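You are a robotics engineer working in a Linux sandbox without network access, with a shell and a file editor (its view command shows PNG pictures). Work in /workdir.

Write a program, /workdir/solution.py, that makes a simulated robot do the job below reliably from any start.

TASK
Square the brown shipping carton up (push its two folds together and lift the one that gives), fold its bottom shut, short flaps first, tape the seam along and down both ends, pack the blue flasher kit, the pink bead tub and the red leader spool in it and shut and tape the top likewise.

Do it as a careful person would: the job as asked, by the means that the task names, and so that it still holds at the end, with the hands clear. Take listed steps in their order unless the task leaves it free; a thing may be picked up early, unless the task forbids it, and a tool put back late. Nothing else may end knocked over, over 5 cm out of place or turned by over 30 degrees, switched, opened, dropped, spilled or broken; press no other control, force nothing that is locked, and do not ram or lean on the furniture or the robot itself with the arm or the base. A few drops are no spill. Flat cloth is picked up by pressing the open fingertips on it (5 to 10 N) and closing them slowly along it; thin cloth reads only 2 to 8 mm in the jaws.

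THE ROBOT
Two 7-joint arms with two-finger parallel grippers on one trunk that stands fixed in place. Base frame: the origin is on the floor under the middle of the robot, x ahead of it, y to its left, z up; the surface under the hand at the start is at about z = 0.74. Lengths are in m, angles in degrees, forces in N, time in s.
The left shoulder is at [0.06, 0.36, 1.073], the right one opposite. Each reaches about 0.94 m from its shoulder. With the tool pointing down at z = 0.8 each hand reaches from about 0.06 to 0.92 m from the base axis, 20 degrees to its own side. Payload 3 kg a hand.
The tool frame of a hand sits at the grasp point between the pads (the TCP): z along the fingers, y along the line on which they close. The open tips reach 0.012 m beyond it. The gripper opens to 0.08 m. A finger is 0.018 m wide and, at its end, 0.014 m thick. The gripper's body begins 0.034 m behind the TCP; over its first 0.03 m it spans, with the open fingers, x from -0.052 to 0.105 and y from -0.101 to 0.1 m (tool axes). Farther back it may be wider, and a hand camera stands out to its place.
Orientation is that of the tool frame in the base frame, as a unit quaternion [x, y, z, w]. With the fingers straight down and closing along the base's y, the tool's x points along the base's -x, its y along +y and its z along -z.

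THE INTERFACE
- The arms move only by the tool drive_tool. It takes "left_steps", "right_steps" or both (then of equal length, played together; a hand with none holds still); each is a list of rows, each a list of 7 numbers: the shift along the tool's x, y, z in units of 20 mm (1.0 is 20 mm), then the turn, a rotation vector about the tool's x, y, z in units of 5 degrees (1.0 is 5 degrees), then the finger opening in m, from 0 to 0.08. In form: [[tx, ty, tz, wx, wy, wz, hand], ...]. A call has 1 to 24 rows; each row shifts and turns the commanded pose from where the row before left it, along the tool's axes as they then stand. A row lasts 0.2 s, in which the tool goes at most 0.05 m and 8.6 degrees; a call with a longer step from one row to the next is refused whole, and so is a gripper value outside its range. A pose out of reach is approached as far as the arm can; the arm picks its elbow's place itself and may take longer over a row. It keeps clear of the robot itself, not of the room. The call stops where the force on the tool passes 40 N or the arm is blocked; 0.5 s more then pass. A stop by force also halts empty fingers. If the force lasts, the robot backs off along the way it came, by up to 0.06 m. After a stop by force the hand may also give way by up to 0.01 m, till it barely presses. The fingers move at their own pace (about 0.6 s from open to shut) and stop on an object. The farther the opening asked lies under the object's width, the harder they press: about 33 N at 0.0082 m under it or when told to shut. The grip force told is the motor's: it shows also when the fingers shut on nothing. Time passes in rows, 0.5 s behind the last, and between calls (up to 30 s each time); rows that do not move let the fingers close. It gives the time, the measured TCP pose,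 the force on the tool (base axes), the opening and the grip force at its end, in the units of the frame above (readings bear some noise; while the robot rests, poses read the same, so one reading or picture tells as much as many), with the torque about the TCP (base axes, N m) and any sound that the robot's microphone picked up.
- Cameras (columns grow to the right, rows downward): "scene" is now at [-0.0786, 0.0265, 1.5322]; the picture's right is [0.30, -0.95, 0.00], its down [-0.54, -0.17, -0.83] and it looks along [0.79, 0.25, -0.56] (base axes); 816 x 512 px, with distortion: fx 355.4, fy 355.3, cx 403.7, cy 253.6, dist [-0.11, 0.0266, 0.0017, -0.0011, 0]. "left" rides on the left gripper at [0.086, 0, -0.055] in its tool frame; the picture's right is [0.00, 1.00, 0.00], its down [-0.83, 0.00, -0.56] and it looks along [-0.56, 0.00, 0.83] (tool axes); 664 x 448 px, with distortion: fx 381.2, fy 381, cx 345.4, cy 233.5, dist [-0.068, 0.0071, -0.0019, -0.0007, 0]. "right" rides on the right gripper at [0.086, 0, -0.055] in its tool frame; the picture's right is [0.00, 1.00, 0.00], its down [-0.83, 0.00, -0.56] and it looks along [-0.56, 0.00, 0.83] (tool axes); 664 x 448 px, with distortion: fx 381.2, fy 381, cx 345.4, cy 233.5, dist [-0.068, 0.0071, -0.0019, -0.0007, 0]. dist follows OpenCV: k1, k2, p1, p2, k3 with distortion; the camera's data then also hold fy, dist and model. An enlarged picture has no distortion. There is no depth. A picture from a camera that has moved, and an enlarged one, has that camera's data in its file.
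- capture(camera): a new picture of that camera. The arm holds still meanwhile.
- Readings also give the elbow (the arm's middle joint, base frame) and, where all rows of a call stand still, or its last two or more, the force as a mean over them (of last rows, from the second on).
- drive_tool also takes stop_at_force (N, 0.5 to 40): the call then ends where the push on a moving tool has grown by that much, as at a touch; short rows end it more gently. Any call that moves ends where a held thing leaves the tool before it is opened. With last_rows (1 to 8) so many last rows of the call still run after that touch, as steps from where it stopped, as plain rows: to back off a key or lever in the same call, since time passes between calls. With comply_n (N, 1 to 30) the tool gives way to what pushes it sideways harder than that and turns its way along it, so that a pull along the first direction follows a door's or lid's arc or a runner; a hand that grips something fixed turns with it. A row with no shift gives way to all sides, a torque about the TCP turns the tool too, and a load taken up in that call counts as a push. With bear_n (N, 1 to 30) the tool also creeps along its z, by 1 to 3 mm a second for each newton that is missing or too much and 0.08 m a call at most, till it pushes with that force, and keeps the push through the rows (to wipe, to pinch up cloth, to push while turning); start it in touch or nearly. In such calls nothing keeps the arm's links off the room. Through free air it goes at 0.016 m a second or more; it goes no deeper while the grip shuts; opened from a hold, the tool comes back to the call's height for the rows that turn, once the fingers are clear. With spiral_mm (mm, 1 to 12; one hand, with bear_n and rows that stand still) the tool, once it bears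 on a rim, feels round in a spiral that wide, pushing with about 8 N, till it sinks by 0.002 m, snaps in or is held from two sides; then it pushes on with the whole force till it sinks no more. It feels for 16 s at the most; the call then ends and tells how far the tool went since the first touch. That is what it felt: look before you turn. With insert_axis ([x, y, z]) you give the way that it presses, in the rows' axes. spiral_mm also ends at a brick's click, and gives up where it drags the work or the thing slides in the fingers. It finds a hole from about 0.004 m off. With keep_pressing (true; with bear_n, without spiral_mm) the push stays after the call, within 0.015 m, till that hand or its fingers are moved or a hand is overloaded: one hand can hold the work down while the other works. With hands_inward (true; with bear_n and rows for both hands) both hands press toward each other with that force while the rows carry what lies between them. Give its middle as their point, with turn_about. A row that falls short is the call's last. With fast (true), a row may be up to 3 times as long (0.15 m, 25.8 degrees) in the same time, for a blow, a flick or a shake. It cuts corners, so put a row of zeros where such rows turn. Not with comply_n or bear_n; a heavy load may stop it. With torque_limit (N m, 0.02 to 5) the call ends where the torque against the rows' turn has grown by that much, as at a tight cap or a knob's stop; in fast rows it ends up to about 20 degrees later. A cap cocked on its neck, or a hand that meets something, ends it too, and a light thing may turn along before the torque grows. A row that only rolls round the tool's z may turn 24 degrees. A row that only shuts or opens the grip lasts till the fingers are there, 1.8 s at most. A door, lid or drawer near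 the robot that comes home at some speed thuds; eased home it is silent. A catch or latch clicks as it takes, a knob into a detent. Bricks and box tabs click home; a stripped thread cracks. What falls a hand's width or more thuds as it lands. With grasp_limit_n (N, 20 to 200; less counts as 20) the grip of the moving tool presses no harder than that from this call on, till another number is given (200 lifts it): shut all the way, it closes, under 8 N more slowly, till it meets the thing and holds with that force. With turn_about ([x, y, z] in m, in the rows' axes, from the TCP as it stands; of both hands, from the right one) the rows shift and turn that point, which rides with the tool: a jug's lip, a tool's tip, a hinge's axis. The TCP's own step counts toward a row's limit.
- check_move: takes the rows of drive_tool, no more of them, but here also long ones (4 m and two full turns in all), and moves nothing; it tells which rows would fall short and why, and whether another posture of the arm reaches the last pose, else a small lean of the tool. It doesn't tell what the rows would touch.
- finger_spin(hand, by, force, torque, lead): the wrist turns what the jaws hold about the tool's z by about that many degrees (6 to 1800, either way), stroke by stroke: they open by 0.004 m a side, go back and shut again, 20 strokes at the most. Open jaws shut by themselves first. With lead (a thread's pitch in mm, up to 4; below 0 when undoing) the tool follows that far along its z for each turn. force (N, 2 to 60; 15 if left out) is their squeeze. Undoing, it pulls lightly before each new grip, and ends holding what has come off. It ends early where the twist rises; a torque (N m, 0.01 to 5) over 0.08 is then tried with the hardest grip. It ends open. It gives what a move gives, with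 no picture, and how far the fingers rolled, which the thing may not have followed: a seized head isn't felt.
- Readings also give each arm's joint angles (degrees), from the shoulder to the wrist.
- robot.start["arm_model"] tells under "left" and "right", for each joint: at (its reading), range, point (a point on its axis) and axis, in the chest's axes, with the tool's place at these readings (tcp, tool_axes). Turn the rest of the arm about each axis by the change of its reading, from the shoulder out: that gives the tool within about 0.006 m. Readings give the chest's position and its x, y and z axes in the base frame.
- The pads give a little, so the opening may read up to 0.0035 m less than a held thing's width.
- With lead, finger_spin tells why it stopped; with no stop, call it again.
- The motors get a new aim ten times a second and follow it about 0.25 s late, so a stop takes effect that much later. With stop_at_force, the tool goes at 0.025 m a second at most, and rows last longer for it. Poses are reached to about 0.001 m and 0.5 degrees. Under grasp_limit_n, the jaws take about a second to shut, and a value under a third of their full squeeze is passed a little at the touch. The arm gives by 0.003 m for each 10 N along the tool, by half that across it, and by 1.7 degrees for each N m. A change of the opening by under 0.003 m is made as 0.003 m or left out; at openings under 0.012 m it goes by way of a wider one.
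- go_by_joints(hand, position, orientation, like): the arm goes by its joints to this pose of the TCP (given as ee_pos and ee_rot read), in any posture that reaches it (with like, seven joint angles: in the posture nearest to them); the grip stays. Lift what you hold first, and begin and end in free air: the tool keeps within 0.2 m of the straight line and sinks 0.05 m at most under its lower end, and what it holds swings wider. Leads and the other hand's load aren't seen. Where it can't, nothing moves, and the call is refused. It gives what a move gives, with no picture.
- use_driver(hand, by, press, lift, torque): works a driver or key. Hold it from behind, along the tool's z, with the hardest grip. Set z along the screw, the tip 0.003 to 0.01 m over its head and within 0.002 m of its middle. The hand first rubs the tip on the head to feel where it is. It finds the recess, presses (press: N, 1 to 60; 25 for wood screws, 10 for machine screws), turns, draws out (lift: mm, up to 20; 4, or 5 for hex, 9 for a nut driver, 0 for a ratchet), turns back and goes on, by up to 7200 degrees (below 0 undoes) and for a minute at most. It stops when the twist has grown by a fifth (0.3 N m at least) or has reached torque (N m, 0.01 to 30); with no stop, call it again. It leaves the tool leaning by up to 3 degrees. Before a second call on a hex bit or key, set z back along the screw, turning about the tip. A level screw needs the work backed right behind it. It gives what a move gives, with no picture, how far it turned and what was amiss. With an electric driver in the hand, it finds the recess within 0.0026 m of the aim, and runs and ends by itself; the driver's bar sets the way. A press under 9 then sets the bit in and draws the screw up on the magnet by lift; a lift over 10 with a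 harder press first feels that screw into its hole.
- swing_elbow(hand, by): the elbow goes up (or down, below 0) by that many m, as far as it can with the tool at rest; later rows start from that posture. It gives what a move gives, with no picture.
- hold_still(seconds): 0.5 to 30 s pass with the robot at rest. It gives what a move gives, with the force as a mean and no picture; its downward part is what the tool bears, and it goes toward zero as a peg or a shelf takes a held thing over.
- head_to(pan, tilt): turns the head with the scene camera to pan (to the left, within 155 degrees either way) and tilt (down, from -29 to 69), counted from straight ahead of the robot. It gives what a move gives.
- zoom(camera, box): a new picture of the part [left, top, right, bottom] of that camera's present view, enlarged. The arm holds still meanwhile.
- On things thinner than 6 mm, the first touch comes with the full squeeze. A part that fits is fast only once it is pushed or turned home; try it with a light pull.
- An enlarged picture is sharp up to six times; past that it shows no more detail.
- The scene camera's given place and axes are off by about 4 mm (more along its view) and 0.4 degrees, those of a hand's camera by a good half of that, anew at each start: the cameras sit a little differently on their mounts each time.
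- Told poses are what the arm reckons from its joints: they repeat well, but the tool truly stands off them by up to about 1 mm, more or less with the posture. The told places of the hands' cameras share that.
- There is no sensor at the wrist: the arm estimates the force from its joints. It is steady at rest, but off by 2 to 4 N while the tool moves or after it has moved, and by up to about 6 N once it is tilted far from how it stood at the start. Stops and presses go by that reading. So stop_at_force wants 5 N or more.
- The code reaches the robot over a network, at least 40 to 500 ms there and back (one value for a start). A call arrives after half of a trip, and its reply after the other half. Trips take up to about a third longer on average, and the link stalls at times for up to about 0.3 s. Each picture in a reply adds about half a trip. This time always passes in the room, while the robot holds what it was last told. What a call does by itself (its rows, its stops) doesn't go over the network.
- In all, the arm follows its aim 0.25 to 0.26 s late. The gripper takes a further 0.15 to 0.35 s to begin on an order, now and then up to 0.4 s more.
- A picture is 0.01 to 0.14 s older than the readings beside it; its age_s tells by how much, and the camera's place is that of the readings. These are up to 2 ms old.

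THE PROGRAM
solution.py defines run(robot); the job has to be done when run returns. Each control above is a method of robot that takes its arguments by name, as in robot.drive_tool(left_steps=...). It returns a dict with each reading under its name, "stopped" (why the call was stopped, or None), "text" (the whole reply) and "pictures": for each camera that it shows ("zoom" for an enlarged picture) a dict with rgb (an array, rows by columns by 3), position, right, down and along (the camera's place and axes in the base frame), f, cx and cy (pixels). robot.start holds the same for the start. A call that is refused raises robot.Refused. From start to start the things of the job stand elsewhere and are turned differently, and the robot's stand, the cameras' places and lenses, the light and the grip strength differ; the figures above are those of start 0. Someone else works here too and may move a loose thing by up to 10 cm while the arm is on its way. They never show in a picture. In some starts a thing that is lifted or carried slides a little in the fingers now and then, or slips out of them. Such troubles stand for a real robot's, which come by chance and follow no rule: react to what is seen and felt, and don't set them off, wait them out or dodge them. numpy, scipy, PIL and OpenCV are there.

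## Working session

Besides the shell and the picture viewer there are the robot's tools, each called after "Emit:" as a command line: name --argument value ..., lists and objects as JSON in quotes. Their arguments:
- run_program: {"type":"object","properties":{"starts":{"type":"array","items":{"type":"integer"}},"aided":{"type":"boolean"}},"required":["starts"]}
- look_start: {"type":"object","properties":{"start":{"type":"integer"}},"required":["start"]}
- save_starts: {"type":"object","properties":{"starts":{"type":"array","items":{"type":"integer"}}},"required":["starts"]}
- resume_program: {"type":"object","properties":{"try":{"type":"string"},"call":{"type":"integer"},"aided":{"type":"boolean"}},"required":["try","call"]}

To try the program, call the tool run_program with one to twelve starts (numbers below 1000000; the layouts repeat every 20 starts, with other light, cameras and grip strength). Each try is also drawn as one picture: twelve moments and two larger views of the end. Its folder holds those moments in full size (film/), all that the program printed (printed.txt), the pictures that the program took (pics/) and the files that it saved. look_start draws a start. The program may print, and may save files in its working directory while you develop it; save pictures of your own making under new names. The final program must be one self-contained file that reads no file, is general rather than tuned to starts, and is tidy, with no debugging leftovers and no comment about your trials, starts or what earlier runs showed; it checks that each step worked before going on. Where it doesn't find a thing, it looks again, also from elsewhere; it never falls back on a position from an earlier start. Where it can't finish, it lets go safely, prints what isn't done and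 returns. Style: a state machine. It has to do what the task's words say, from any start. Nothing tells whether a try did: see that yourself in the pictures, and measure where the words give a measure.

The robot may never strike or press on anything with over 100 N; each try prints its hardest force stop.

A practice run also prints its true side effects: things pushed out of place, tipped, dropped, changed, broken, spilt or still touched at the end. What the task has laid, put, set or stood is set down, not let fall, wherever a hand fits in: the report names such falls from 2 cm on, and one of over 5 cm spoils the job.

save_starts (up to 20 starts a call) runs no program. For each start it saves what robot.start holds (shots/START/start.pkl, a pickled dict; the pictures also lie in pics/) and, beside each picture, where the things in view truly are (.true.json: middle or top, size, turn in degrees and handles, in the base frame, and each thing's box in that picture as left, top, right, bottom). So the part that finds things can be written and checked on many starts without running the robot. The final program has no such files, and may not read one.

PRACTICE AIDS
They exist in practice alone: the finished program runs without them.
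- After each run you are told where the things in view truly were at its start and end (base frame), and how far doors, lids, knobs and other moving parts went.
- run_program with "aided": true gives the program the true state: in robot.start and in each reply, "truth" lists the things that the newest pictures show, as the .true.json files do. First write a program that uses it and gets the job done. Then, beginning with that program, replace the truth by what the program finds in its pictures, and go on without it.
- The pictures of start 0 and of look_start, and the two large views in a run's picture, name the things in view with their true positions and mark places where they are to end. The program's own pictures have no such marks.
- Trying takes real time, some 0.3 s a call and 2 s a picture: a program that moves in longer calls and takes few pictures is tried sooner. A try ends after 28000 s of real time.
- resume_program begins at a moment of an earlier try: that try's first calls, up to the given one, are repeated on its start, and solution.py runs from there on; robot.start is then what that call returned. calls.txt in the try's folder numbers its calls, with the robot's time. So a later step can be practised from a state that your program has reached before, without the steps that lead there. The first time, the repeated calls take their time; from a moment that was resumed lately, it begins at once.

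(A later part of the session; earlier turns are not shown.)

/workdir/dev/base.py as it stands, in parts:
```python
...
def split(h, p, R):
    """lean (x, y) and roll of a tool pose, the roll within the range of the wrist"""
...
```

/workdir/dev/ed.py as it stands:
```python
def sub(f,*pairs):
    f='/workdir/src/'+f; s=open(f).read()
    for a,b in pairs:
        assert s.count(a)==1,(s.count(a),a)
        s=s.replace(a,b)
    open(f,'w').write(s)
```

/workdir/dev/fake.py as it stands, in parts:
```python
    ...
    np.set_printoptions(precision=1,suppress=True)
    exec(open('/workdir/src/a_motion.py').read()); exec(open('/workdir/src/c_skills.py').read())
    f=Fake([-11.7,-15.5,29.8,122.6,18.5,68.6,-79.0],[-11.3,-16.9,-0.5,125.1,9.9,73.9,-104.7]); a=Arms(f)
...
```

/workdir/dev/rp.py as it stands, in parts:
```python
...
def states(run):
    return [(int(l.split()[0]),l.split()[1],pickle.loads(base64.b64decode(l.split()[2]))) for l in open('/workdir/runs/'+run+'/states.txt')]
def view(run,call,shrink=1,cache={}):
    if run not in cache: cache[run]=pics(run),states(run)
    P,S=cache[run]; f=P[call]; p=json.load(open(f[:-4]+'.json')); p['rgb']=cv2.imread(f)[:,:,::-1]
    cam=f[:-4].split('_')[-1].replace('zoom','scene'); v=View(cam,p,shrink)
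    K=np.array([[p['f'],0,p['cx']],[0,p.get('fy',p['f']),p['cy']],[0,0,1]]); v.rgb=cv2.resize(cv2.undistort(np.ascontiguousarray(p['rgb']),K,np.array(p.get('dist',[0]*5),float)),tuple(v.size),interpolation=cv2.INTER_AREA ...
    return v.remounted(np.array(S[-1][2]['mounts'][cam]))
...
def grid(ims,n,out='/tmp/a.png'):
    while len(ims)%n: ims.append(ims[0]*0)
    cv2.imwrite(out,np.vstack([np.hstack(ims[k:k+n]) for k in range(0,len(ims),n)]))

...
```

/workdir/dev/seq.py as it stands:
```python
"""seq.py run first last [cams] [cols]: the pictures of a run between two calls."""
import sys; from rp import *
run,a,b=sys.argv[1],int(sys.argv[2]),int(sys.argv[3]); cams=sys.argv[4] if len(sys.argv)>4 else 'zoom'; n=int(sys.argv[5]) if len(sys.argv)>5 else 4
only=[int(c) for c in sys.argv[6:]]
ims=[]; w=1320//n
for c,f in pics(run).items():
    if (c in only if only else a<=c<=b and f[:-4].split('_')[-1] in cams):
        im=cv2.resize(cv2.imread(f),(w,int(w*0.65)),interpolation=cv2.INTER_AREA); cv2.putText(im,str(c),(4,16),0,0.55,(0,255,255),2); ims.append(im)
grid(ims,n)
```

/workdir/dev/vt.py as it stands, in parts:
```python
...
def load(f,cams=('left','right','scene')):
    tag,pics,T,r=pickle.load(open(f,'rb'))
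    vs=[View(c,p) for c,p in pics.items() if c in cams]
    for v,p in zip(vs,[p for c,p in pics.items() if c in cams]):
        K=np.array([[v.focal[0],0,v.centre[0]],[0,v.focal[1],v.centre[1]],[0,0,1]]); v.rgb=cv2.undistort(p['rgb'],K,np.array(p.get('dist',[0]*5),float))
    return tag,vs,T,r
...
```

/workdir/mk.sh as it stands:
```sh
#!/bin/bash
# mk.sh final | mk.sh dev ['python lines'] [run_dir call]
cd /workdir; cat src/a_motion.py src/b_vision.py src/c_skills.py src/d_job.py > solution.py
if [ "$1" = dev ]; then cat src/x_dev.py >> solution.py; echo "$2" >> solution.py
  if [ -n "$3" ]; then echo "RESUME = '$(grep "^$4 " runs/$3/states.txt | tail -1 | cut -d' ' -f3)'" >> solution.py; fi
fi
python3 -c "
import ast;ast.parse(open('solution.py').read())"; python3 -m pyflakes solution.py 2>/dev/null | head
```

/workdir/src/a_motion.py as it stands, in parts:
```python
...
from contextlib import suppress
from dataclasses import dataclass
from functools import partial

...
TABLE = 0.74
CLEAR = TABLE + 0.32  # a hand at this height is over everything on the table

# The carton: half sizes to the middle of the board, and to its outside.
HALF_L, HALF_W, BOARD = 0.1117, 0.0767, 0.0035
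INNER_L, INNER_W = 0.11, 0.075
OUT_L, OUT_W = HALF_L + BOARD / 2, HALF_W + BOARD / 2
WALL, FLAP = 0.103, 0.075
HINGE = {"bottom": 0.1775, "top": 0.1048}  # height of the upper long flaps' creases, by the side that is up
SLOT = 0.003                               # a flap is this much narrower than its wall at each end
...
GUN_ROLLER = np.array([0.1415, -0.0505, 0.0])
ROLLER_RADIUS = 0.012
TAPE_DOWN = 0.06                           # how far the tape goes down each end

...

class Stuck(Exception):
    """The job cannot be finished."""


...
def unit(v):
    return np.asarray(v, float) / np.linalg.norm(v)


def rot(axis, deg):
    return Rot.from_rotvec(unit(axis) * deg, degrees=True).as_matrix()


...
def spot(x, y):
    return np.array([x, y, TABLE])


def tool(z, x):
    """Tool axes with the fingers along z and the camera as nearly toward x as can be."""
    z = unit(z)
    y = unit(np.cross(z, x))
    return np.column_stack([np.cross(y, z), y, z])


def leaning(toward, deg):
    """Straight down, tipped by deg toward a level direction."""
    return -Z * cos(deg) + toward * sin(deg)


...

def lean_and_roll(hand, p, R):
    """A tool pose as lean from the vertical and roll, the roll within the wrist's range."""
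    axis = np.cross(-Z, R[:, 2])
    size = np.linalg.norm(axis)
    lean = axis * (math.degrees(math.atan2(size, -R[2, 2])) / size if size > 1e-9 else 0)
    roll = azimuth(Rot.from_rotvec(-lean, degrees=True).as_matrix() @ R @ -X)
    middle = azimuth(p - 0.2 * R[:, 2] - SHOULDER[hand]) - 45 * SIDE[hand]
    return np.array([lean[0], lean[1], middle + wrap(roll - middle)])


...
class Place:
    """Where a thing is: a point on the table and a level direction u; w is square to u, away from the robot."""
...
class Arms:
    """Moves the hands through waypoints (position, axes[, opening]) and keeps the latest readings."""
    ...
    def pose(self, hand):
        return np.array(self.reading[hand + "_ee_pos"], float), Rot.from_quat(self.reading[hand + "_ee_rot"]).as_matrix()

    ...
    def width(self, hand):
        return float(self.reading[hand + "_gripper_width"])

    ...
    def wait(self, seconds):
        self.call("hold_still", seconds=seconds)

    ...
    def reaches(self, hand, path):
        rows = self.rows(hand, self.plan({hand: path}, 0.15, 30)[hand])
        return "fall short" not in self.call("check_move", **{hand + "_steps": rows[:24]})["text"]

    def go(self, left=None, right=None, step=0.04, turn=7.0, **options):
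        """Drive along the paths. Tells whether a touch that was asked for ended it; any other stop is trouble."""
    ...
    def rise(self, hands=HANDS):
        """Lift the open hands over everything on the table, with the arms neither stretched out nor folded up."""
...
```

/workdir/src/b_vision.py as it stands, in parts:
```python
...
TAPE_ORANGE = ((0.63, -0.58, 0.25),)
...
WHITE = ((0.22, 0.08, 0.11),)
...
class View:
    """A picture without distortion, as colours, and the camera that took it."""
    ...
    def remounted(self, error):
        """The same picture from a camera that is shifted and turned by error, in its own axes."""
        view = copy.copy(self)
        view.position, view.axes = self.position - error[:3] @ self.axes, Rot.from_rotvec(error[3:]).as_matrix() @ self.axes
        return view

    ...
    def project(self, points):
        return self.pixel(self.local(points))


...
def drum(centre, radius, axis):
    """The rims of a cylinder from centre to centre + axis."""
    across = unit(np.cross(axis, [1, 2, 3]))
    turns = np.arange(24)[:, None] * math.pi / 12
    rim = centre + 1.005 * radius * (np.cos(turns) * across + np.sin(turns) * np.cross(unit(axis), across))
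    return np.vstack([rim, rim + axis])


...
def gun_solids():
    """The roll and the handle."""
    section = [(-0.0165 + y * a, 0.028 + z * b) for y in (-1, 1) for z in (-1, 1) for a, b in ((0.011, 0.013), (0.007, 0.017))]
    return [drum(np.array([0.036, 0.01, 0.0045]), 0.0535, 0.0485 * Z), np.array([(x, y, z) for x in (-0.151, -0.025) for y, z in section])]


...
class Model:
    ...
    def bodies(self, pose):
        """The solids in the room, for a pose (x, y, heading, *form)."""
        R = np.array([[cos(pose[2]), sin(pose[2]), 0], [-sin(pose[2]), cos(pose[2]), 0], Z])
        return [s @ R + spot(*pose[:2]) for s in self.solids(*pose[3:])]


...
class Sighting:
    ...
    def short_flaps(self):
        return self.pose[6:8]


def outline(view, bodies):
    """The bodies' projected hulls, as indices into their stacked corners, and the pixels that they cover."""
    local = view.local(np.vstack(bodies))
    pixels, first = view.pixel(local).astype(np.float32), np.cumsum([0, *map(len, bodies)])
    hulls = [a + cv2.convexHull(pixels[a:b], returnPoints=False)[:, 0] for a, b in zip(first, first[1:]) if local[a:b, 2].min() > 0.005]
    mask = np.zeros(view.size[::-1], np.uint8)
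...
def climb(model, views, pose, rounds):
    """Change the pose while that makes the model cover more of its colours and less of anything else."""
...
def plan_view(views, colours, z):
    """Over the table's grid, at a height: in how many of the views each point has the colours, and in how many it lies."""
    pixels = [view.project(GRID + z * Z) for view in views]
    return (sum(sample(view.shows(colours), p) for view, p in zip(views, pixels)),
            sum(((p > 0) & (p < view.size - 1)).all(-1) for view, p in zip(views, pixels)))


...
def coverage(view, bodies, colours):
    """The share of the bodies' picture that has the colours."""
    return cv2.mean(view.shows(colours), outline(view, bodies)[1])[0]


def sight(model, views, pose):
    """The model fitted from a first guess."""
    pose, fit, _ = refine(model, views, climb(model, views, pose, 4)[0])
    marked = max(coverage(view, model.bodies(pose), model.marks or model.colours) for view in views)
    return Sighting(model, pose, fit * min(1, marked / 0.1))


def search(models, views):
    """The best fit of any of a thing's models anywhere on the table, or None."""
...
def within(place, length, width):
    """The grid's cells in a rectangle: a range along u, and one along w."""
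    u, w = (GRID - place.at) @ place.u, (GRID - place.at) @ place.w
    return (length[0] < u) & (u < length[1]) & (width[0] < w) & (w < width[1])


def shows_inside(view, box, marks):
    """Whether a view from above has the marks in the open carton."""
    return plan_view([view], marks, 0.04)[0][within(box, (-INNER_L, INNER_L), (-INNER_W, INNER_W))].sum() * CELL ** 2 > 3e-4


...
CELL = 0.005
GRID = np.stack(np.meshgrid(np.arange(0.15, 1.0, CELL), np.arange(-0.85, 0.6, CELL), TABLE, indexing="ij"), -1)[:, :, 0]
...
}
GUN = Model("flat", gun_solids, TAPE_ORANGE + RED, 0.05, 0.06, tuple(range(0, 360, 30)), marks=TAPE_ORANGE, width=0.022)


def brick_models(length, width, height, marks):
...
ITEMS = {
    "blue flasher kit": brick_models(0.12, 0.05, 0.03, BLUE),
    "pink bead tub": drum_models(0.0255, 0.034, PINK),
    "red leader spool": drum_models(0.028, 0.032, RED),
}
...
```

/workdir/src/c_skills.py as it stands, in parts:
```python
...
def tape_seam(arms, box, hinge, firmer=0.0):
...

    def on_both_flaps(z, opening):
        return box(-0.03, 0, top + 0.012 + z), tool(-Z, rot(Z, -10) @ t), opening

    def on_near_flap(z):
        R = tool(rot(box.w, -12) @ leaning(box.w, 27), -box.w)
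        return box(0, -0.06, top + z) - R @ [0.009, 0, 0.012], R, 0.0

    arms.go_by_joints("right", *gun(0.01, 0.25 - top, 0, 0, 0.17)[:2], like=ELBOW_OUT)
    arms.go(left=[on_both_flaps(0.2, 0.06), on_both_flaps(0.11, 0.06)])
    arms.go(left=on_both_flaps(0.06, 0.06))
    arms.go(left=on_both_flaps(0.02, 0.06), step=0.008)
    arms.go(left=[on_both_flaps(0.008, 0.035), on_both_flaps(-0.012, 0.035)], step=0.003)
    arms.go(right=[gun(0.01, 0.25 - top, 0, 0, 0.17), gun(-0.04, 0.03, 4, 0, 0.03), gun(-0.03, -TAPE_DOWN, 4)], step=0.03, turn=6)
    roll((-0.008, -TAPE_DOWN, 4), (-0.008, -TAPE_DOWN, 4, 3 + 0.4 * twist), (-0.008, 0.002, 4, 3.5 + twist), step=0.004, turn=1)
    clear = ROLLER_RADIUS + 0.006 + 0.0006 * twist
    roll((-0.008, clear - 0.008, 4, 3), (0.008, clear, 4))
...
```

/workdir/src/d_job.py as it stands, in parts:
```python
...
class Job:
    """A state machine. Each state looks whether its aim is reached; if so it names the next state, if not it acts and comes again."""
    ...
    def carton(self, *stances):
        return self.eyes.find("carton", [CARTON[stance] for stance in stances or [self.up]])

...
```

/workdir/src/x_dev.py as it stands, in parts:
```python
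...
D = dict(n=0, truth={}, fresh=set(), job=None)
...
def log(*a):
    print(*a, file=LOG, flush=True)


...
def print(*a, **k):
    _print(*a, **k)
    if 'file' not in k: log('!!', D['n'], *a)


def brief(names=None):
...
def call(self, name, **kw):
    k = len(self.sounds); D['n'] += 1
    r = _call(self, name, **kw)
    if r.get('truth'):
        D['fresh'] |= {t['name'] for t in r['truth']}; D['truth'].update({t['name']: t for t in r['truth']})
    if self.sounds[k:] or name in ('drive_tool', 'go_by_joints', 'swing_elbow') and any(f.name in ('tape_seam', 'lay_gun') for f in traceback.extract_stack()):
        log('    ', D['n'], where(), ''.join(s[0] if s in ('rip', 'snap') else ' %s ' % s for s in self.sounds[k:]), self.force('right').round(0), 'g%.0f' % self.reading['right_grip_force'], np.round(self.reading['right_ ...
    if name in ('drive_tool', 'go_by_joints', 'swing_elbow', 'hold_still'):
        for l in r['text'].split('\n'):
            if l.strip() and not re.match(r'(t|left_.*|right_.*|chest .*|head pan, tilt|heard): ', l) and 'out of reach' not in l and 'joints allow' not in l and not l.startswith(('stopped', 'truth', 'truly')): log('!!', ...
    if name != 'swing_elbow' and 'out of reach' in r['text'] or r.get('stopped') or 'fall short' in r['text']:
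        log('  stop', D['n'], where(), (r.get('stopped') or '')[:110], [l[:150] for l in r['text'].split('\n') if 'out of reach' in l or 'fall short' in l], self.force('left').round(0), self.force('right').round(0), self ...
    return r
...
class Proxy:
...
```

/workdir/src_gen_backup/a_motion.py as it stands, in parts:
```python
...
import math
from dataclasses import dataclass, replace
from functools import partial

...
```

View /tmp/a.png

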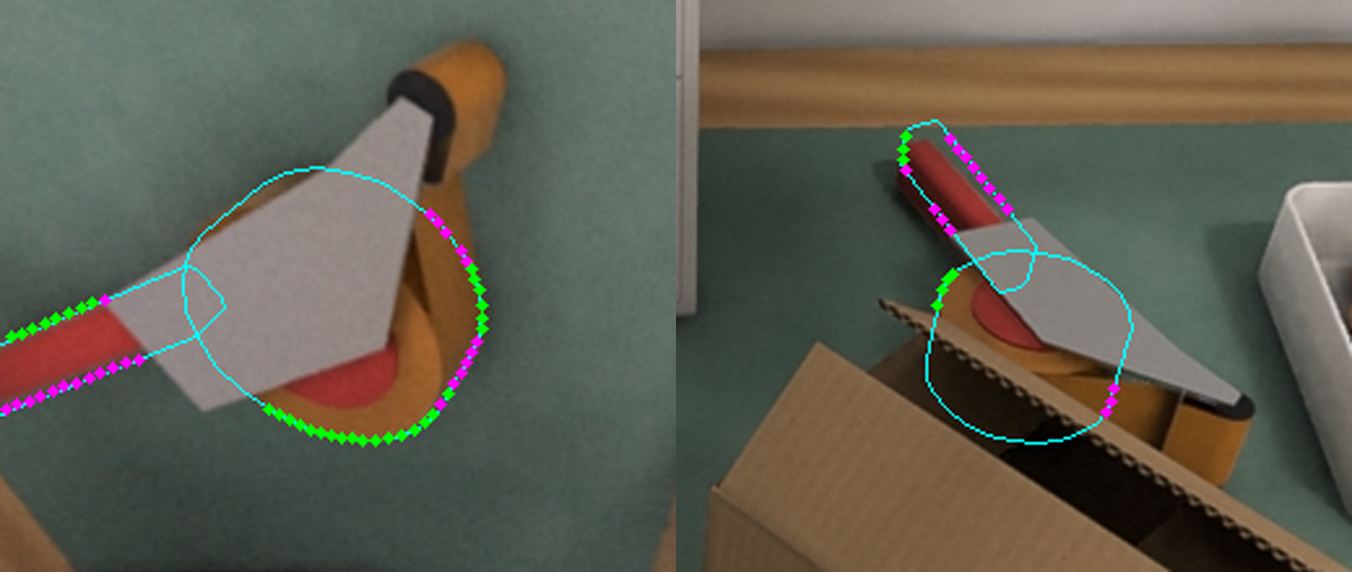

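```bash
cd /workdir; cat > src/y_exp.py <<'EOF'
def tape(self):
    a = self.arms
    for p, R in ((spot(0.66, -0.27) + 0.3 * Z, tool(leaning(X, 35), X)), (spot(0.72, -0.33) + 0.2 * Z, tool(leaning(Y, 10), -Y)), (spot(0.72, -0.40) + 0.17 * Z, tool(leaning(Y, 40), -Y)),
                 (spot(0.75, -0.28) + 0.18 * Z, tool(leaning(X, 20), -X))):
        with suppress(Trouble):
            a.go(right=(p, R))
        a.call('capture', camera='right'); log(D['n'], brief())
    return None
Job.tape = tape
EOF
./mk.sh dev "$(cat src/y_exp.py)" 080_start28 148
```

```text
(no output)
```

Emit:
resume_program --try "080_start28" --call 148 --aided true

```text
start 28: the program ran to its end; ended at 311 s after 11 calls; force stops 0; side effects: none; picture: runs/084_start28/film.png
truly, at the start (base frame, m): brown shipping carton middle [0.42, 0.05, 0.742], turned -95.0 degrees; blue flasher kit middle [0.568, 0.291, 0.755], turned -91.0 degrees; brown shipping carton inside top [0.376, 0.054, 0.818], turned -95.0 degrees; pink bead tub middle [0.459, 0.244, 0.757], turned -108.0 degrees; red leader spool middle [0.376, 0.239, 0.756], turned -86.0 degrees; brown shipping carton front top flap middle [0.509, 0.042, 0.742], turned to 0.0 degrees (shut 90.0, open 0.0); brown shipping carton left top flap middle [0.508, 0.077, 0.748], turned to 0.0 degrees (shut 90.0, open 0.0); brown shipping carton back top flap middle [0.494, -0.108, 0.751], turned to 0.0 degrees (shut 90.0, open 0.0); brown shipping carton left wall middle [0.424, 0.085, 0.748], turned to 2.0 degrees (shut 90.0, open 0.0); brown shipping carton back wall middle [0.406, -0.099, 0.751], turned to 178.0 degrees (shut 90.0, open 0.0); carton leaflet middle [0.809, 0.098, 0.873], turned -100.0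 degrees; brown shipping carton left bottom flap middle [0.339, 0.093, 0.748], turned to 0.0 degrees (shut 90.0, open 0.0); brown shipping carton front bottom flap middle [0.332, 0.059, 0.742], turned to 0.0 degrees (shut 90.0, open 0.0); brown shipping carton back bottom flap middle [0.318, -0.091, 0.751], turned to 0.0 degrees (shut 90.0, open 0.0); red tape gun middle [0.491, -0.337, 0.769], turned 5.0 degrees; mug middle [0.87, 0.5, 0.787], turned 130.0 degrees
truly, at the end (base frame, m): brown shipping carton middle [0.377, -0.146, 0.866], turned -137.0 degrees; blue flasher kit middle [0.568, 0.291, 0.755], turned -91.0 degrees; pink bead tub middle [0.459, 0.244, 0.757], turned -108.0 degrees; red leader spool middle [0.376, 0.239, 0.756], turned -86.0 degrees; red tape gun middle [0.743, -0.277, 0.767], turned -161.0 degrees; brown shipping carton back wall middle [0.482, -0.259, 0.866], turned to 90.2 degrees (shut 90.0, open 0.0); brown shipping carton left wall middle [0.511, -0.126, 0.866], turned to 89.8 degrees (shut 90.0, open 0.0); brown shipping carton back bottom flap middle [0.462, -0.237, 0.942], turned to 49.7 degrees (shut 90.0, open 0.0); brown shipping carton left bottom flap middle [0.483, -0.152, 0.915], turned to 87.0 degrees (shut 90.0, open 0.0); orange club t-shirt middle [0.689, -0.536, 0.779], its own corners (two of the hem, then the upper outer ends) [[0.592, -0.552, 0.746], [0.681, -0.569, 0.746], [0.762, -0.6, 0.745], [0.653, -0.455, 0.745]], the middle of its top edge [0.788, -0.499, 0.755], 21% lying open; shirt basket middle [0.69, -0.54, 0.772], turned -90.0 degrees; brown shipping carton left top flap middle [0.511, -0.126, 0.782], turned to 0.1 degrees (shut 90.0, open 0.0); brown shipping carton front bottom flap middle [0.397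, -0.167, 0.942], turned to 49.5 degrees (shut 90.0, open 0.0); brown shipping carton right bottom flap middle [0.376, -0.253, 0.915], turned to 87.0 degrees (shut 90.0, open 0.0); brown shipping carton right wall middle [0.348, -0.279, 0.866], turned to 89.8 degrees (shut 90.0, open 0.0); brown shipping carton front top flap middle [0.378, -0.147, 0.778], turned to 1.4 degrees (shut 90.0, open 0.0)
truly, parts that move: brown shipping carton front top flap turns from 90 (shut) to 0 (open) degrees: 0 at the start, 0 to 1.6 on the way, 1.4 at the end; brown shipping carton left top flap turns from 90 (shut) to 0 (open) degrees: 0 at the start, 0 to 0.1 on the way, 0.1 at the end; brown shipping carton back top flap turns from 90 (shut) to 0 (open) degrees: 0 at the start, 0 to 1.9 on the way, 0.8 at the end; brown shipping carton left wall turns from 90 (shut) to 0 (open) degrees: 2 at the start, 2 to 135 on the way, 89.8 at the end; brown shipping carton back wall turns from 90 (shut) to 0 (open) degrees: 178 at the start, 45 to 178 on the way, 90.2 at the end; brown shipping carton left bottom flap turns from 90 (shut) to 0 (open) degrees: 0 at the start, 0 to 110 on the way, 87 at the end; brown shipping carton front bottom flap turns from 90 (shut) to 0 (open) degrees: 0 at the start, 0 to 88.7 on the way, 49.5 at the end; brown shipping carton back bottom flap turns from 90 (shut) to 0 (open) degrees: 0 at the start, 0 to 88 on the way, 49.7 at the end
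Not done: tape the bottom; pack the blue flasher kit; pack the pink bead tub; pack the red leader spool; fold the top shut; tape the top; put the tape gun back
```

```bash
cd /workdir; grep -o "gun\[[^]]*\] y[-0-9]* t[0-9]*" runs/084_start28/log.txt; grep "stop" runs/084_start28/log.txt | cut -c1-250; ls runs/084_start28/pics/*.png | tail -5; cd dev; python3 - <<'EOF'
from rp import *
fs=sorted(glob.glob('/workdir/runs/084_start28/pics/*_right.png'),key=lambda f:int(f.split('/')[-1].split('_')[0]))[-4:]
ims=[]
for f in fs:
    p=json.load(open(f[:-4]+'.json')); K=np.array([[p['f'],0,p['cx']],[0,p['fy'],p['cy']],[0,0,1]])
    ims.append(cv2.undistort(cv2.imread(f),K,np.array(p['dist'],float)))
grid(ims,2)
EOF
```

```text
gun[0.74, -0.274, 0.768] y-160 t174
gun[0.741, -0.273, 0.767] y-161 t176
gun[0.742, -0.275, 0.767] y-161 t176
gun[0.742, -0.275, 0.767] y-161 t176
gun[0.742, -0.275, 0.767] y-161 t176
runs/084_start28/pics/184_scene.png
runs/084_start28/pics/186_right.png
runs/084_start28/pics/188_right.png
runs/084_start28/pics/190_right.png
runs/084_start28/pics/192_right.png
```

View /tmp/a.png

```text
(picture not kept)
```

```bash
cd /workdir/dev; cat > f2.py <<'EOF'
from rp import *
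fs=sorted(glob.glob('/workdir/runs/084_start28/pics/*_right.png'),key=lambda f:int(f.split('/')[-1].split('_')[0]))[-4:]
M=states('080_start28')[0][2]['mounts']
def V(f,shrink=1):
    p=json.load(open(f[:-4]+'.json')); p['rgb']=cv2.imread(f)[:,:,::-1]; v=View('right',p,shrink)
    K=np.array([[p['f'],0,p['cx']],[0,p['fy'],p['cy']],[0,0,1]]); v.rgb=cv2.resize(cv2.undistort(np.ascontiguousarray(p['rgb']),K,np.array(p['dist'],float)),tuple(v.size),interpolation=cv2.INTER_AREA)
    return v.remounted(np.array(M['right']))
if __name__=='__main__':
    vs=[V(f) for f in fs]
    pts=dict(A={0:(367,138),1:(224,179),2:(225,158),3:(324,159)},B={0:(309,156),1:(268,243),2:(269,198),3:(433,132)},C={0:(349,270),1:(433,208)},D={0:(456,331),1:(578,49),2:(598,91)},E={0:(464,320),1:(563,32),2:(584,79)},end={0:(313,36),3:(398,237)})
    G=rot(Z,-161)
    for n,o in pts.items():
        A=np.zeros((3,3));b=np.zeros(3)
        for k,px in o.items():
            v=vs[k]; d=unit(np.r_[(np.array(px)-v.centre)/v.focal,1]@v.axes); P=np.eye(3)-np.outer(d,d); A+=P; b+=P@v.position
        x=np.linalg.solve(A,b); print(n,G.T@(x-spot(0.742,-0.275))*1000,[np.linalg.norm(vs[k].project(x)-px).round(1) for k,px in o.items()])
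    print('plate chroma',[vs[k].chroma[y,x]*100 for k,(x,y) in enumerate([(370,220),(380,160),(380,150),(330,60)])],[view('080_start28',151).chroma[135,565]*100])
EOF
python3 f2.py
```

```text
A [-41.1  31.4  52. ] [np.float64(1.7), np.float64(3.0), np.float64(4.0), np.float64(4.7)]
B [-41.3 -22.7  55.3] [np.float64(0.8), np.float64(2.8), np.float64(2.9), np.float64(1.6)]
C [ 66.5 -22.2  63.2] [np.float64(2.9), np.float64(4.3)]
D [143.3  45.9  60.4] [np.float64(1.6), np.float64(5.8), np.float64(4.0)]
E [136.8  55.4  60.3] [np.float64(1.8), np.float64(6.5), np.float64(4.6)]
end [-150.8   16.9   33.3] [np.float64(0.6), np.float64(0.7)]
plate chroma [array([21.2, 11.4], dtype=float32), array([18.3,  9. ], dtype=float32), array([20.7,  9.4], dtype=float32), array([23.4,  8.6], dtype=float32)] [array([22.1,  9.8], dtype=float32)]
```

```bash
cd /workdir; awk '$1>=262 && $1<=320{printf "%s:%s(%s) ",$1,$4,$2}' runs/080_start23/calls.txt | sed 's/drive_tool/d/g;s/go_by_joints/J/g;s/swing_elbow/E/g;s/capture/c/g;s/hold_still/h/g;s/check_move/k/g'; echo;  awk '$1>=320 && $1<=350{printf "%s:%s(%s) ",$1,$4,$2}' runs/080_start23/calls.txt | sed 's/drive_tool/d/g;s/go_by_joints/J/g;s/swing_elbow/E/g;s/capture/c/g;s/hold_still/h/g;s/check_move/k/g'; head -5 runs/080_start23/printed.txt | cut -c1-150
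```

```text
262:c(605.0) 263:k(605.7) 264:d(608.2) 265:c(608.7) 266:d(610.0) 267:d(612.7) 268:d(615.3) 269:h(616.8) 270:d(618.8) 271:d(620.4) 272:J(621.5) 273:d(622.8) 274:d(625.4) 275:d(629.2) 276:d(630.9) 277:d(634.0) 278:d(635.2) 279:d(636.8) 280:J(640.0) 281:c(640.4) 282:c(641.0) 283:zoom(641.5) 284:d(647.2) 285:c(647.6) 286:k(648.3) 287:d(650.7) 288:c(651.1) 289:d(652.4) 290:d(655.1) 291:d(657.9) 292:h(659.4) 293:d(664.5) 294:d(666.8) 295:d(671.0) 296:d(672.9) 297:d(676.0) 298:c(676.4) 299:d(677.8) 300:J(681.6) 301:c(682.0) 302:c(682.5) 303:zoom(683.1) 304:d(689.4) 305:c(689.7) 306:k(690.4) 307:d(692.9) 308:c(693.3) 309:d(694.5) 310:d(697.3) 311:d(699.8) 312:h(701.4) 313:d(707.2) 314:d(708.5) 315:J(709.7) 316:d(714.1) 317:d(716.8) 318:d(721.1) 319:d(722.8) 320:d(726.2) 
320:d(726.2) 321:d(727.7) 322:d(729.4) 323:J(732.5) 324:c(732.9) 325:c(733.4) 326:zoom(734.0) 327:d(740.6) 328:c(741.0) 329:k(741.6) 330:d(744.0) 331:d(745.5) 332:d(746.7) 333:d(748.4) 334:J(752.0) 335:J(753.2) 336:c(753.7) 337:c(754.2) 338:zoom(754.9) 339:d(761.4) 340:c(761.8) 341:k(762.5) 342:d(765.1) 343:d(766.5) 344:d(767.8) 345:d(769.5) 346:J(773.1) 347:J(774.3) 348:c(774.7) 349:c(775.3) 350:zoom(775.9) pack: stopped in row 7 (left hand): the held thing left the tool; the commanded pose is now the measured one
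pack: stopped in row 23 (left hand): the held thing left the tool; the commanded pose is now the measured one
pack: stopped in row 8 (left hand): the force on the tool passed its limit at 74 N (the readings are from after the stop); the commanded pose is now t
pack: stopped in row 9 (left hand): the force on the tool passed its limit at 53 N (the readings are from after the stop); the commanded pose is now t
pack: stopped in row 9 (left hand): the force on the tool passed its limit at 55 N (the readings are from after the stop); the commanded pose is now t
```

```bash
cd /workdir/dev; python3 mkstate.py 080_start23 300 pack top 5; python3 mkstate.py 080_start23 323 pack top 5; cd ..; cat > src/y_exp.py <<'EOF'
def run(robot):
    a = Arms(Proxy(robot)); a.opening['left'] = 0.0
    r = a.call('capture', camera='scene'); log(brief())
    box = Place(spot(0.515, -0.16), Y); model = ITEMS['red leader spool'][0]
    p, R = a.aim['left']
    try:
        a.go(left=[(p + 0.2 * Z, R), (box(0, 0.0, 0.24), R)], step=0.049, turn=8)
        a.wait(4)
    except Trouble as t: print(t)
    a.wait(1.5); log(a.pose('left')[0], a.width('left')); a.rise(); a.call('capture', camera='left'); log(brief())
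EOF
./mk.sh dev "$(cat src/y_exp.py)"
```

```text
0.9927953890489913 [0.39500000000000024, -0.7399999999999999, 0.15527525367454584] Place(at=array([ 0.6, -0.4,  0.7]), u=array([1. , 0.1, 0. ]))
```

Emit:
resume_program --try "080_start23" --call 312 --aided true

```text
start 23: the program ran to its end; ended at 716 s after 7 calls; force stops 0; side effects: order leader was dropped, not set down; red leader spool was let fall 21 cm into its place; picture: runs/085_start23/film.png
truly, at the start (base frame, m): brown shipping carton middle [0.589, 0.0, 0.742], turned -96.0 degrees; blue flasher kit middle [0.747, 0.252, 0.755], turned 48.0 degrees; brown shipping carton inside top [0.545, 0.005, 0.818], turned -96.0 degrees; pink bead tub middle [0.622, 0.22, 0.757], turned -107.0 degrees; red leader spool middle [0.539, 0.186, 0.756], turned -90.0 degrees; brown shipping carton back bottom flap middle [0.486, -0.14, 0.751], turned to 0.0 degrees (shut 90.0, open 0.0); brown shipping carton right bottom flap middle [0.486, -0.175, 0.744], turned to -0.0 degrees (shut 90.0, open 0.0); brown shipping carton back wall middle [0.574, -0.149, 0.751], turned to 178.0 degrees (shut 90.0, open 0.0); brown shipping carton back top flap middle [0.663, -0.158, 0.751], turned to 0.0 degrees (shut 90.0, open 0.0); brown shipping carton front bottom flap middle [0.501, 0.009, 0.742], turned to 0.0 degrees (shut 90.0, open 0.0); brown shipping carton left bottom flap middle [0.508, 0.044, 0.748], turned to 0.0 degrees (shut 90.0, open 0.0); brown shipping carton left wall middle [0.593, 0.035, 0.748], turned to 2.0 degrees (shut 90.0, open 0.0); red tape gun middle [0.593, -0.379, 0.769], turned 5.0 degrees; brown shipping carton front top flap middle [0.678, -0.009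, 0.742], turned to 0.0 degrees (shut 90.0, open 0.0); brown shipping carton left top flap middle [0.677, 0.027, 0.748], turned to 0.0 degrees (shut 90.0, open 0.0)
truly, at the end (base frame, m): brown shipping carton middle [0.61, -0.129, 0.792], turned -89.0 degrees; blue flasher kit middle [0.532, -0.131, 0.759], turned 2.0 degrees; pink bead tub middle [0.505, -0.133, 0.791], turned -96.0 degrees; red leader spool middle [0.585, -0.196, 0.775], turned 88.0 degrees; brown shipping carton back top flap middle [0.427, -0.133, 0.868], turned to -49.4 degrees (shut 90.0, open 0.0); brown shipping carton left top flap middle [0.531, -0.019, 0.877], turned to -0.0 degrees (shut 90.0, open 0.0); brown shipping carton right top flap middle [0.535, -0.243, 0.877], turned to 0.0 degrees (shut 90.0, open 0.0); brown shipping carton front top flap middle [0.639, -0.129, 0.868], turned to -49.7 degrees (shut 90.0, open 0.0); brown shipping carton back wall middle [0.456, -0.132, 0.792], turned to 90.0 degrees (shut 90.0, open 0.0); brown shipping carton left wall middle [0.531, -0.019, 0.792], turned to 90.0 degrees (shut 90.0, open 0.0); brown shipping carton right wall middle [0.535, -0.243, 0.792], turned to 90.0 degrees (shut 90.0, open 0.0); brown shipping carton back bottom flap middle [0.494, -0.131, 0.742], turned to 90.1 degrees (shut 90.0, open 0.0); brown shipping carton left bottom flap middle [0.531, -0.057, 0.746], turned to 89.8 degrees (shut 90.0, open 0.0); brown shipping carton right bottom flap middle [0.535, -0.204, 0.746], turned to 89.8 degrees (shut 90.0, open 0.0); brown shipping carton front bottom flap middle [0.572, -0.13, 0.742], turned to 90.1 degrees (shut 90.0, open 0.0); red tape gun middle [0.539, -0.606, 0.769], turned -20.0 degrees
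truly, parts that move: brown shipping carton back bottom flap turns from 90 (shut) to 0 (open) degrees: 0 at the start, 0 to 90.3 on the way, 90.1 at the end; brown shipping carton right bottom flap turns from 90 (shut) to 0 (open) degrees: -0 at the start, -0 to 109 on the way, 89.8 at the end; brown shipping carton back wall turns from 90 (shut) to 0 (open) degrees: 178 at the start, 45 to 178 on the way, 90 at the end; brown shipping carton back top flap turns from 90 (shut) to 0 (open) degrees: 0 at the start, -86.7 to 1.9 on the way, -49.4 at the end; brown shipping carton front bottom flap turns from 90 (shut) to 0 (open) degrees: 0 at the start, 0 to 90.3 on the way, 90.1 at the end; brown shipping carton left bottom flap turns from 90 (shut) to 0 (open) degrees: 0 at the start, 0 to 110.5 on the way, 89.8 at the end; brown shipping carton left wall turns from 90 (shut) to 0 (open) degrees: 2 at the start, 2 to 135 on the way, 90 at the end; brown shipping carton front top flap turns from 90 (shut) to 0 (open) degrees: 0 at the start, -87.2 to 1.5 on the way, -49.7 at the end
```

```bash
cd /workdir; sed -n '10,$p' runs/080_start23/printed.txt | cut -c1-100 | head -5; awk '$1>=405 && $1<=470{printf "%s:%s(%s) ",$1,$4,$2}' runs/080_start23/calls.txt | sed 's/drive_tool/d/g;s/go_by_joints/J/g;s/swing_elbow/E/g;s/capture/c/g;s/hold_still/h/g;s/check_move/k/g'; cd dev; python3 seq.py 080_start23 420 465 left,right,zoom 4
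```

```text
fold_short: stopped in row 7 (left hand): the force on the tool passed its limit at 44 N (the readin
fold_short: stopped in row 7 (left hand): the force on the tool passed its limit at 49 N (the readin
fold_short: stopped in row 7 (left hand): the force on the tool passed its limit at 47 N (the readin
fold_short: stopped in row 6 (left hand): the force on the tool passed its limit at 45 N (the readin
fold_short: stopped in row 7 (left hand): the force on the tool passed its limit at 54 N (the readin
405:d(874.7) 406:J(878.5) 407:J(879.6) 408:c(880.2) 409:c(880.7) 410:zoom(881.3) 411:d(887.5) 412:c(887.9) 413:k(888.5) 414:d(893.1) 415:c(893.4) 416:d(894.7) 417:d(897.3) 418:d(899.4) 419:h(901.0) 420:d(906.7) 421:d(912.1) 422:d(914.4) 423:d(918.1) 424:d(919.4) 425:d(922.2) 426:c(922.6) 427:d(924.6) 428:J(926.9) 429:c(927.2) 430:c(927.8) 431:zoom(928.3) 432:d(934.3) 433:d(935.6) 434:d(939.7) 435:d(941.8) 436:d(943.0) 437:d(944.3) 438:d(946.2) 439:J(948.8) 440:J(951.5) 441:c(951.9) 442:c(952.5) 443:zoom(953.1) 444:d(958.9) 445:d(960.2) 446:d(964.3) 447:d(966.5) 448:d(969.5) 449:d(971.0) 450:d(972.5) 451:d(975.2) 452:J(977.5) 453:J(981.2) 454:c(981.5) 455:c(982.0) 456:zoom(982.6) 457:d(988.5) 458:d(989.9) 459:d(994.0) 460:d(996.1) 461:d(997.6) 462:d(999.1) 463:d(1001.0) 464:J(1003.4) 465:J(1006.3) 466:c(1006.6) 467:c(1007.2) 468:zoom(1007.8) 469:d(1013.9) 470:d(1015.1) 
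```

View /tmp/a.png

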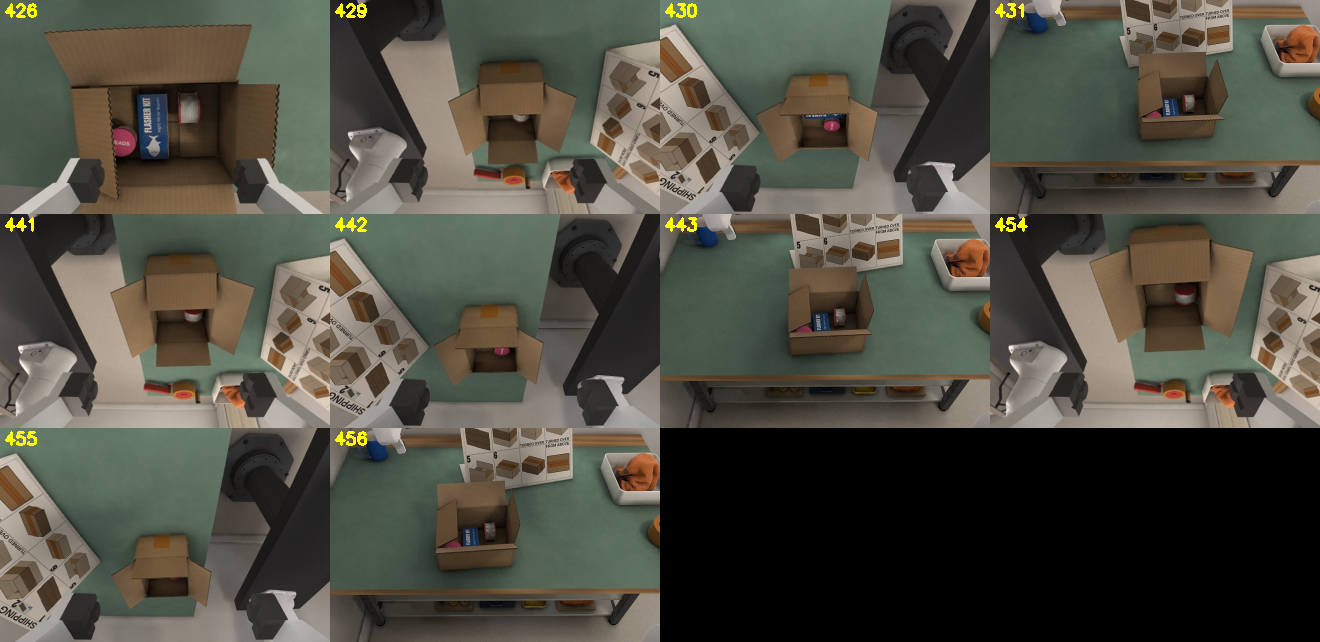

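```bash
cd /workdir/dev; python3 - <<'EOF'
from ed import sub
sub('a_motion.py',
("from dataclasses import dataclass\n","from dataclasses import dataclass, replace\n"),
('''CLEAR = TABLE + 0.32  # a hand at this height is over everything on the table
''','''CLEAR = TABLE + 0.32  # a hand at this height is over everything on the table

# The open hand as boxes in its own axes, from corner to corner: fingers, palm, body, plug, camera, bracket, wrist.
HAND = np.array([[(-0.01, -0.06, -0.034), (0.01, 0.06, 0.012)], [(-0.02, -0.102, -0.06), (0.02, 0.102, -0.034)],
                 [(-0.032, -0.102, -0.11), (0.032, 0.102, -0.06)], [(-0.053, -0.02, -0.082), (-0.03, 0.02, -0.046)],
                 [(0.075, -0.021, -0.085), (0.111, 0.021, -0.051)], [(0.03, -0.015, -0.11), (0.09, 0.015, -0.085)],
                 [(-0.05, -0.05, -0.3), (0.05, 0.05, -0.11)]])
'''),
('''ROLLER_RADIUS = 0.012
''','''GUN_ROLL = np.array([0.036, 0.01, 0.0])
GUN_END = np.array([-0.129, -0.0165, 0.0])  # held here, the gun can swing under the palm
GUN_SWING = 0.284                           # from there to the nose
ROLLER_RADIUS = 0.012
'''),
('''class Stuck(Exception):''','''class Blocked(Trouble):
    """A hand came down on something."""


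class Stuck(Exception):'''),
('''def lean_and_roll(hand, p, R):''','''def comes_down_on(pose, points):
    """Whether the open hand, lowered straight to a pose, would touch any of the points."""
    p, R = pose[:2]
    local = ((points - p - np.arange(0, 0.25, 0.02)[:, None, None] * Z) @ R).reshape(-1, 1, 3)
    return ((HAND[:, 0] - 0.006 < local) & (local < HAND[:, 1] + 0.006)).all(-1).any()


def lean_and_roll(hand, p, R):'''))

sub('b_vision.py',
('''    return [drum(np.array([0.036, 0.01, 0.0045]), 0.0535, 0.0485 * Z), np.array([(x, y, z) for x in (-0.151, -0.025) for y, z in section])]
''','''    return [drum(GUN_ROLL + 0.0045 * Z, 0.0535, 0.0485 * Z), np.array([(x, y, z) for x in (-0.151, -0.025) for y, z in section])]


def flipped_gun_solids():
    """The gun with its side plate up, leaning toward the handle's end."""
    plate = np.array([(-0.041, -0.03, 0), (-0.041, 0.023, 0), (0.066, 0.022, 0), (0.066, -0.033, 0), (0.137, -0.055, 0), (0.143, -0.046, 0)])
    solids = [*gun_solids(), plate[:4], plate[2:], drum(GUN_ROLLER + 0.004 * Z, ROLLER_RADIUS, 0.05 * Z)]
    return [s @ (rot(Y, -3.5) @ rot(X, 180)).T + 0.055 * Z for s in solids]
'''),
('''        return self.pose[6:8]
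''','''        return self.pose[6:8]

    @property
    def board(self):
        """Points all over the walls and flaps of a carton."""
        shares = np.array(list(itertools.product(np.linspace(0, 1, 20), np.linspace(0, 1, 10))))
        return np.vstack([b[0] + shares @ (b[[4, 2]] - b[0]) for b in self.model.bodies(self.pose)])
'''),
('''def shows_inside(view, box, marks):
    """Whether a view from above has the marks in the open carton."""
    return plan_view([view], marks, 0.04)[0][within(box, (-INNER_L, INNER_L), (-INNER_W, INNER_W))].sum() * CELL ** 2 > 3e-4
''','''def search_inside(models, views, box):
    """The best fit of a thing's models in the open carton, on its floor or on the kit, as the model and its foot; or None."""
    found, inside = [], within(box, (-INNER_L, INNER_L), (-INNER_W, INNER_W))
    for model, level in itertools.product(models, (2 * BOARD, 2 * BOARD + 0.03)):
        patch = cv2.GaussianBlur(plan_view(views, model.marks, level + model.height)[0], (0, 0), 0.7 * model.radius / CELL)
        at = GRID[inside][np.argmax(patch[inside])]
        lifted = replace(model, solids=lambda: [s + level * Z for s in model.solids()])
        pose, score = max((climb(lifted, views, [*at[:2], h], 4) for h in model.headings), key=lambda climbed: climbed[1])
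        if any(coverage(view, lifted.bodies(pose), model.colours) > 0.45 and coverage(view, lifted.bodies(pose), model.marks) > 0.06 for view in views):
            found.append((score, model, spot(*pose[:2]) + level * Z))
    return max(found, key=lambda fit: fit[0])[1:] if found else None
'''),
('''marks=TAPE_ORANGE, width=0.022)
''','''marks=TAPE_ORANGE, width=0.022)
FLIPPED_GUN = replace(GUN, stance="flipped", solids=flipped_gun_solids, colours=GUN.colours + WHITE)
'''))
EOF
cat > f3.py <<'EOF'
from f2 import *
import time
np.set_printoptions(precision=1)
run='080_start28'
for calls in ((149,150,151),(156,157,158),(161,162,163),(166,167,168),(153,),(131,132,133),(135,)):
    vs=[view(run,c,2 if len(calls)==1 else 1) for c in calls]; t=time.time()
    s=search([GUN,FLIPPED_GUN],vs); print(calls,s and (s.model.stance,s.pose*[1000,1000,1],round(s.fit,2)),'%.0fs'%(time.time()-t))
for f in fs:
    v=V(f,3); print([(s.pose*[1000,1000,1],round(s.fit,2)) for s in (sight(m,[v],[0.748,-0.27,-156]) for m in (FLIPPED_GUN,GUN))])
EOF
python3 f3.py
```

```text
(149, 150, 151) ('flipped', array([ 741.8, -271.3,  199.8]), np.float64(0.68)) 6s
(156, 157, 158) ('flipped', array([ 744.2, -274.1,  199.1]), np.float64(0.72)) 5s
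(161, 162, 163) None 3s
(166, 167, 168) ('flipped', array([ 746.7, -278.2,  198.9]), np.float64(0.74)) 5s
(153,) None 0s
(131, 132, 133) None 6s
(135,) ('flat', array([ 398.8, -609.7,  339.7]), np.float64(0.79)) 0s
[(array([ 743.3, -275.1, -160. ]), np.float64(0.87)), (array([ 715.6, -239.8, -120.1]), np.float64(0.23))]
[(array([ 744.4, -272. , -160.8]), np.float64(0.78)), (array([ 713.8, -239.4, -119.5]), np.float64(0.55))]
[(array([ 745.7, -274.3, -160. ]), np.float64(0.73)), (array([ 720.7, -243.7, -128.7]), np.float64(0.68))]
[(array([ 747.8, -275.1, -161. ]), np.float64(0.81)), (array([ 666.8, -277.5, -161. ]), np.float64(0.08))]
```

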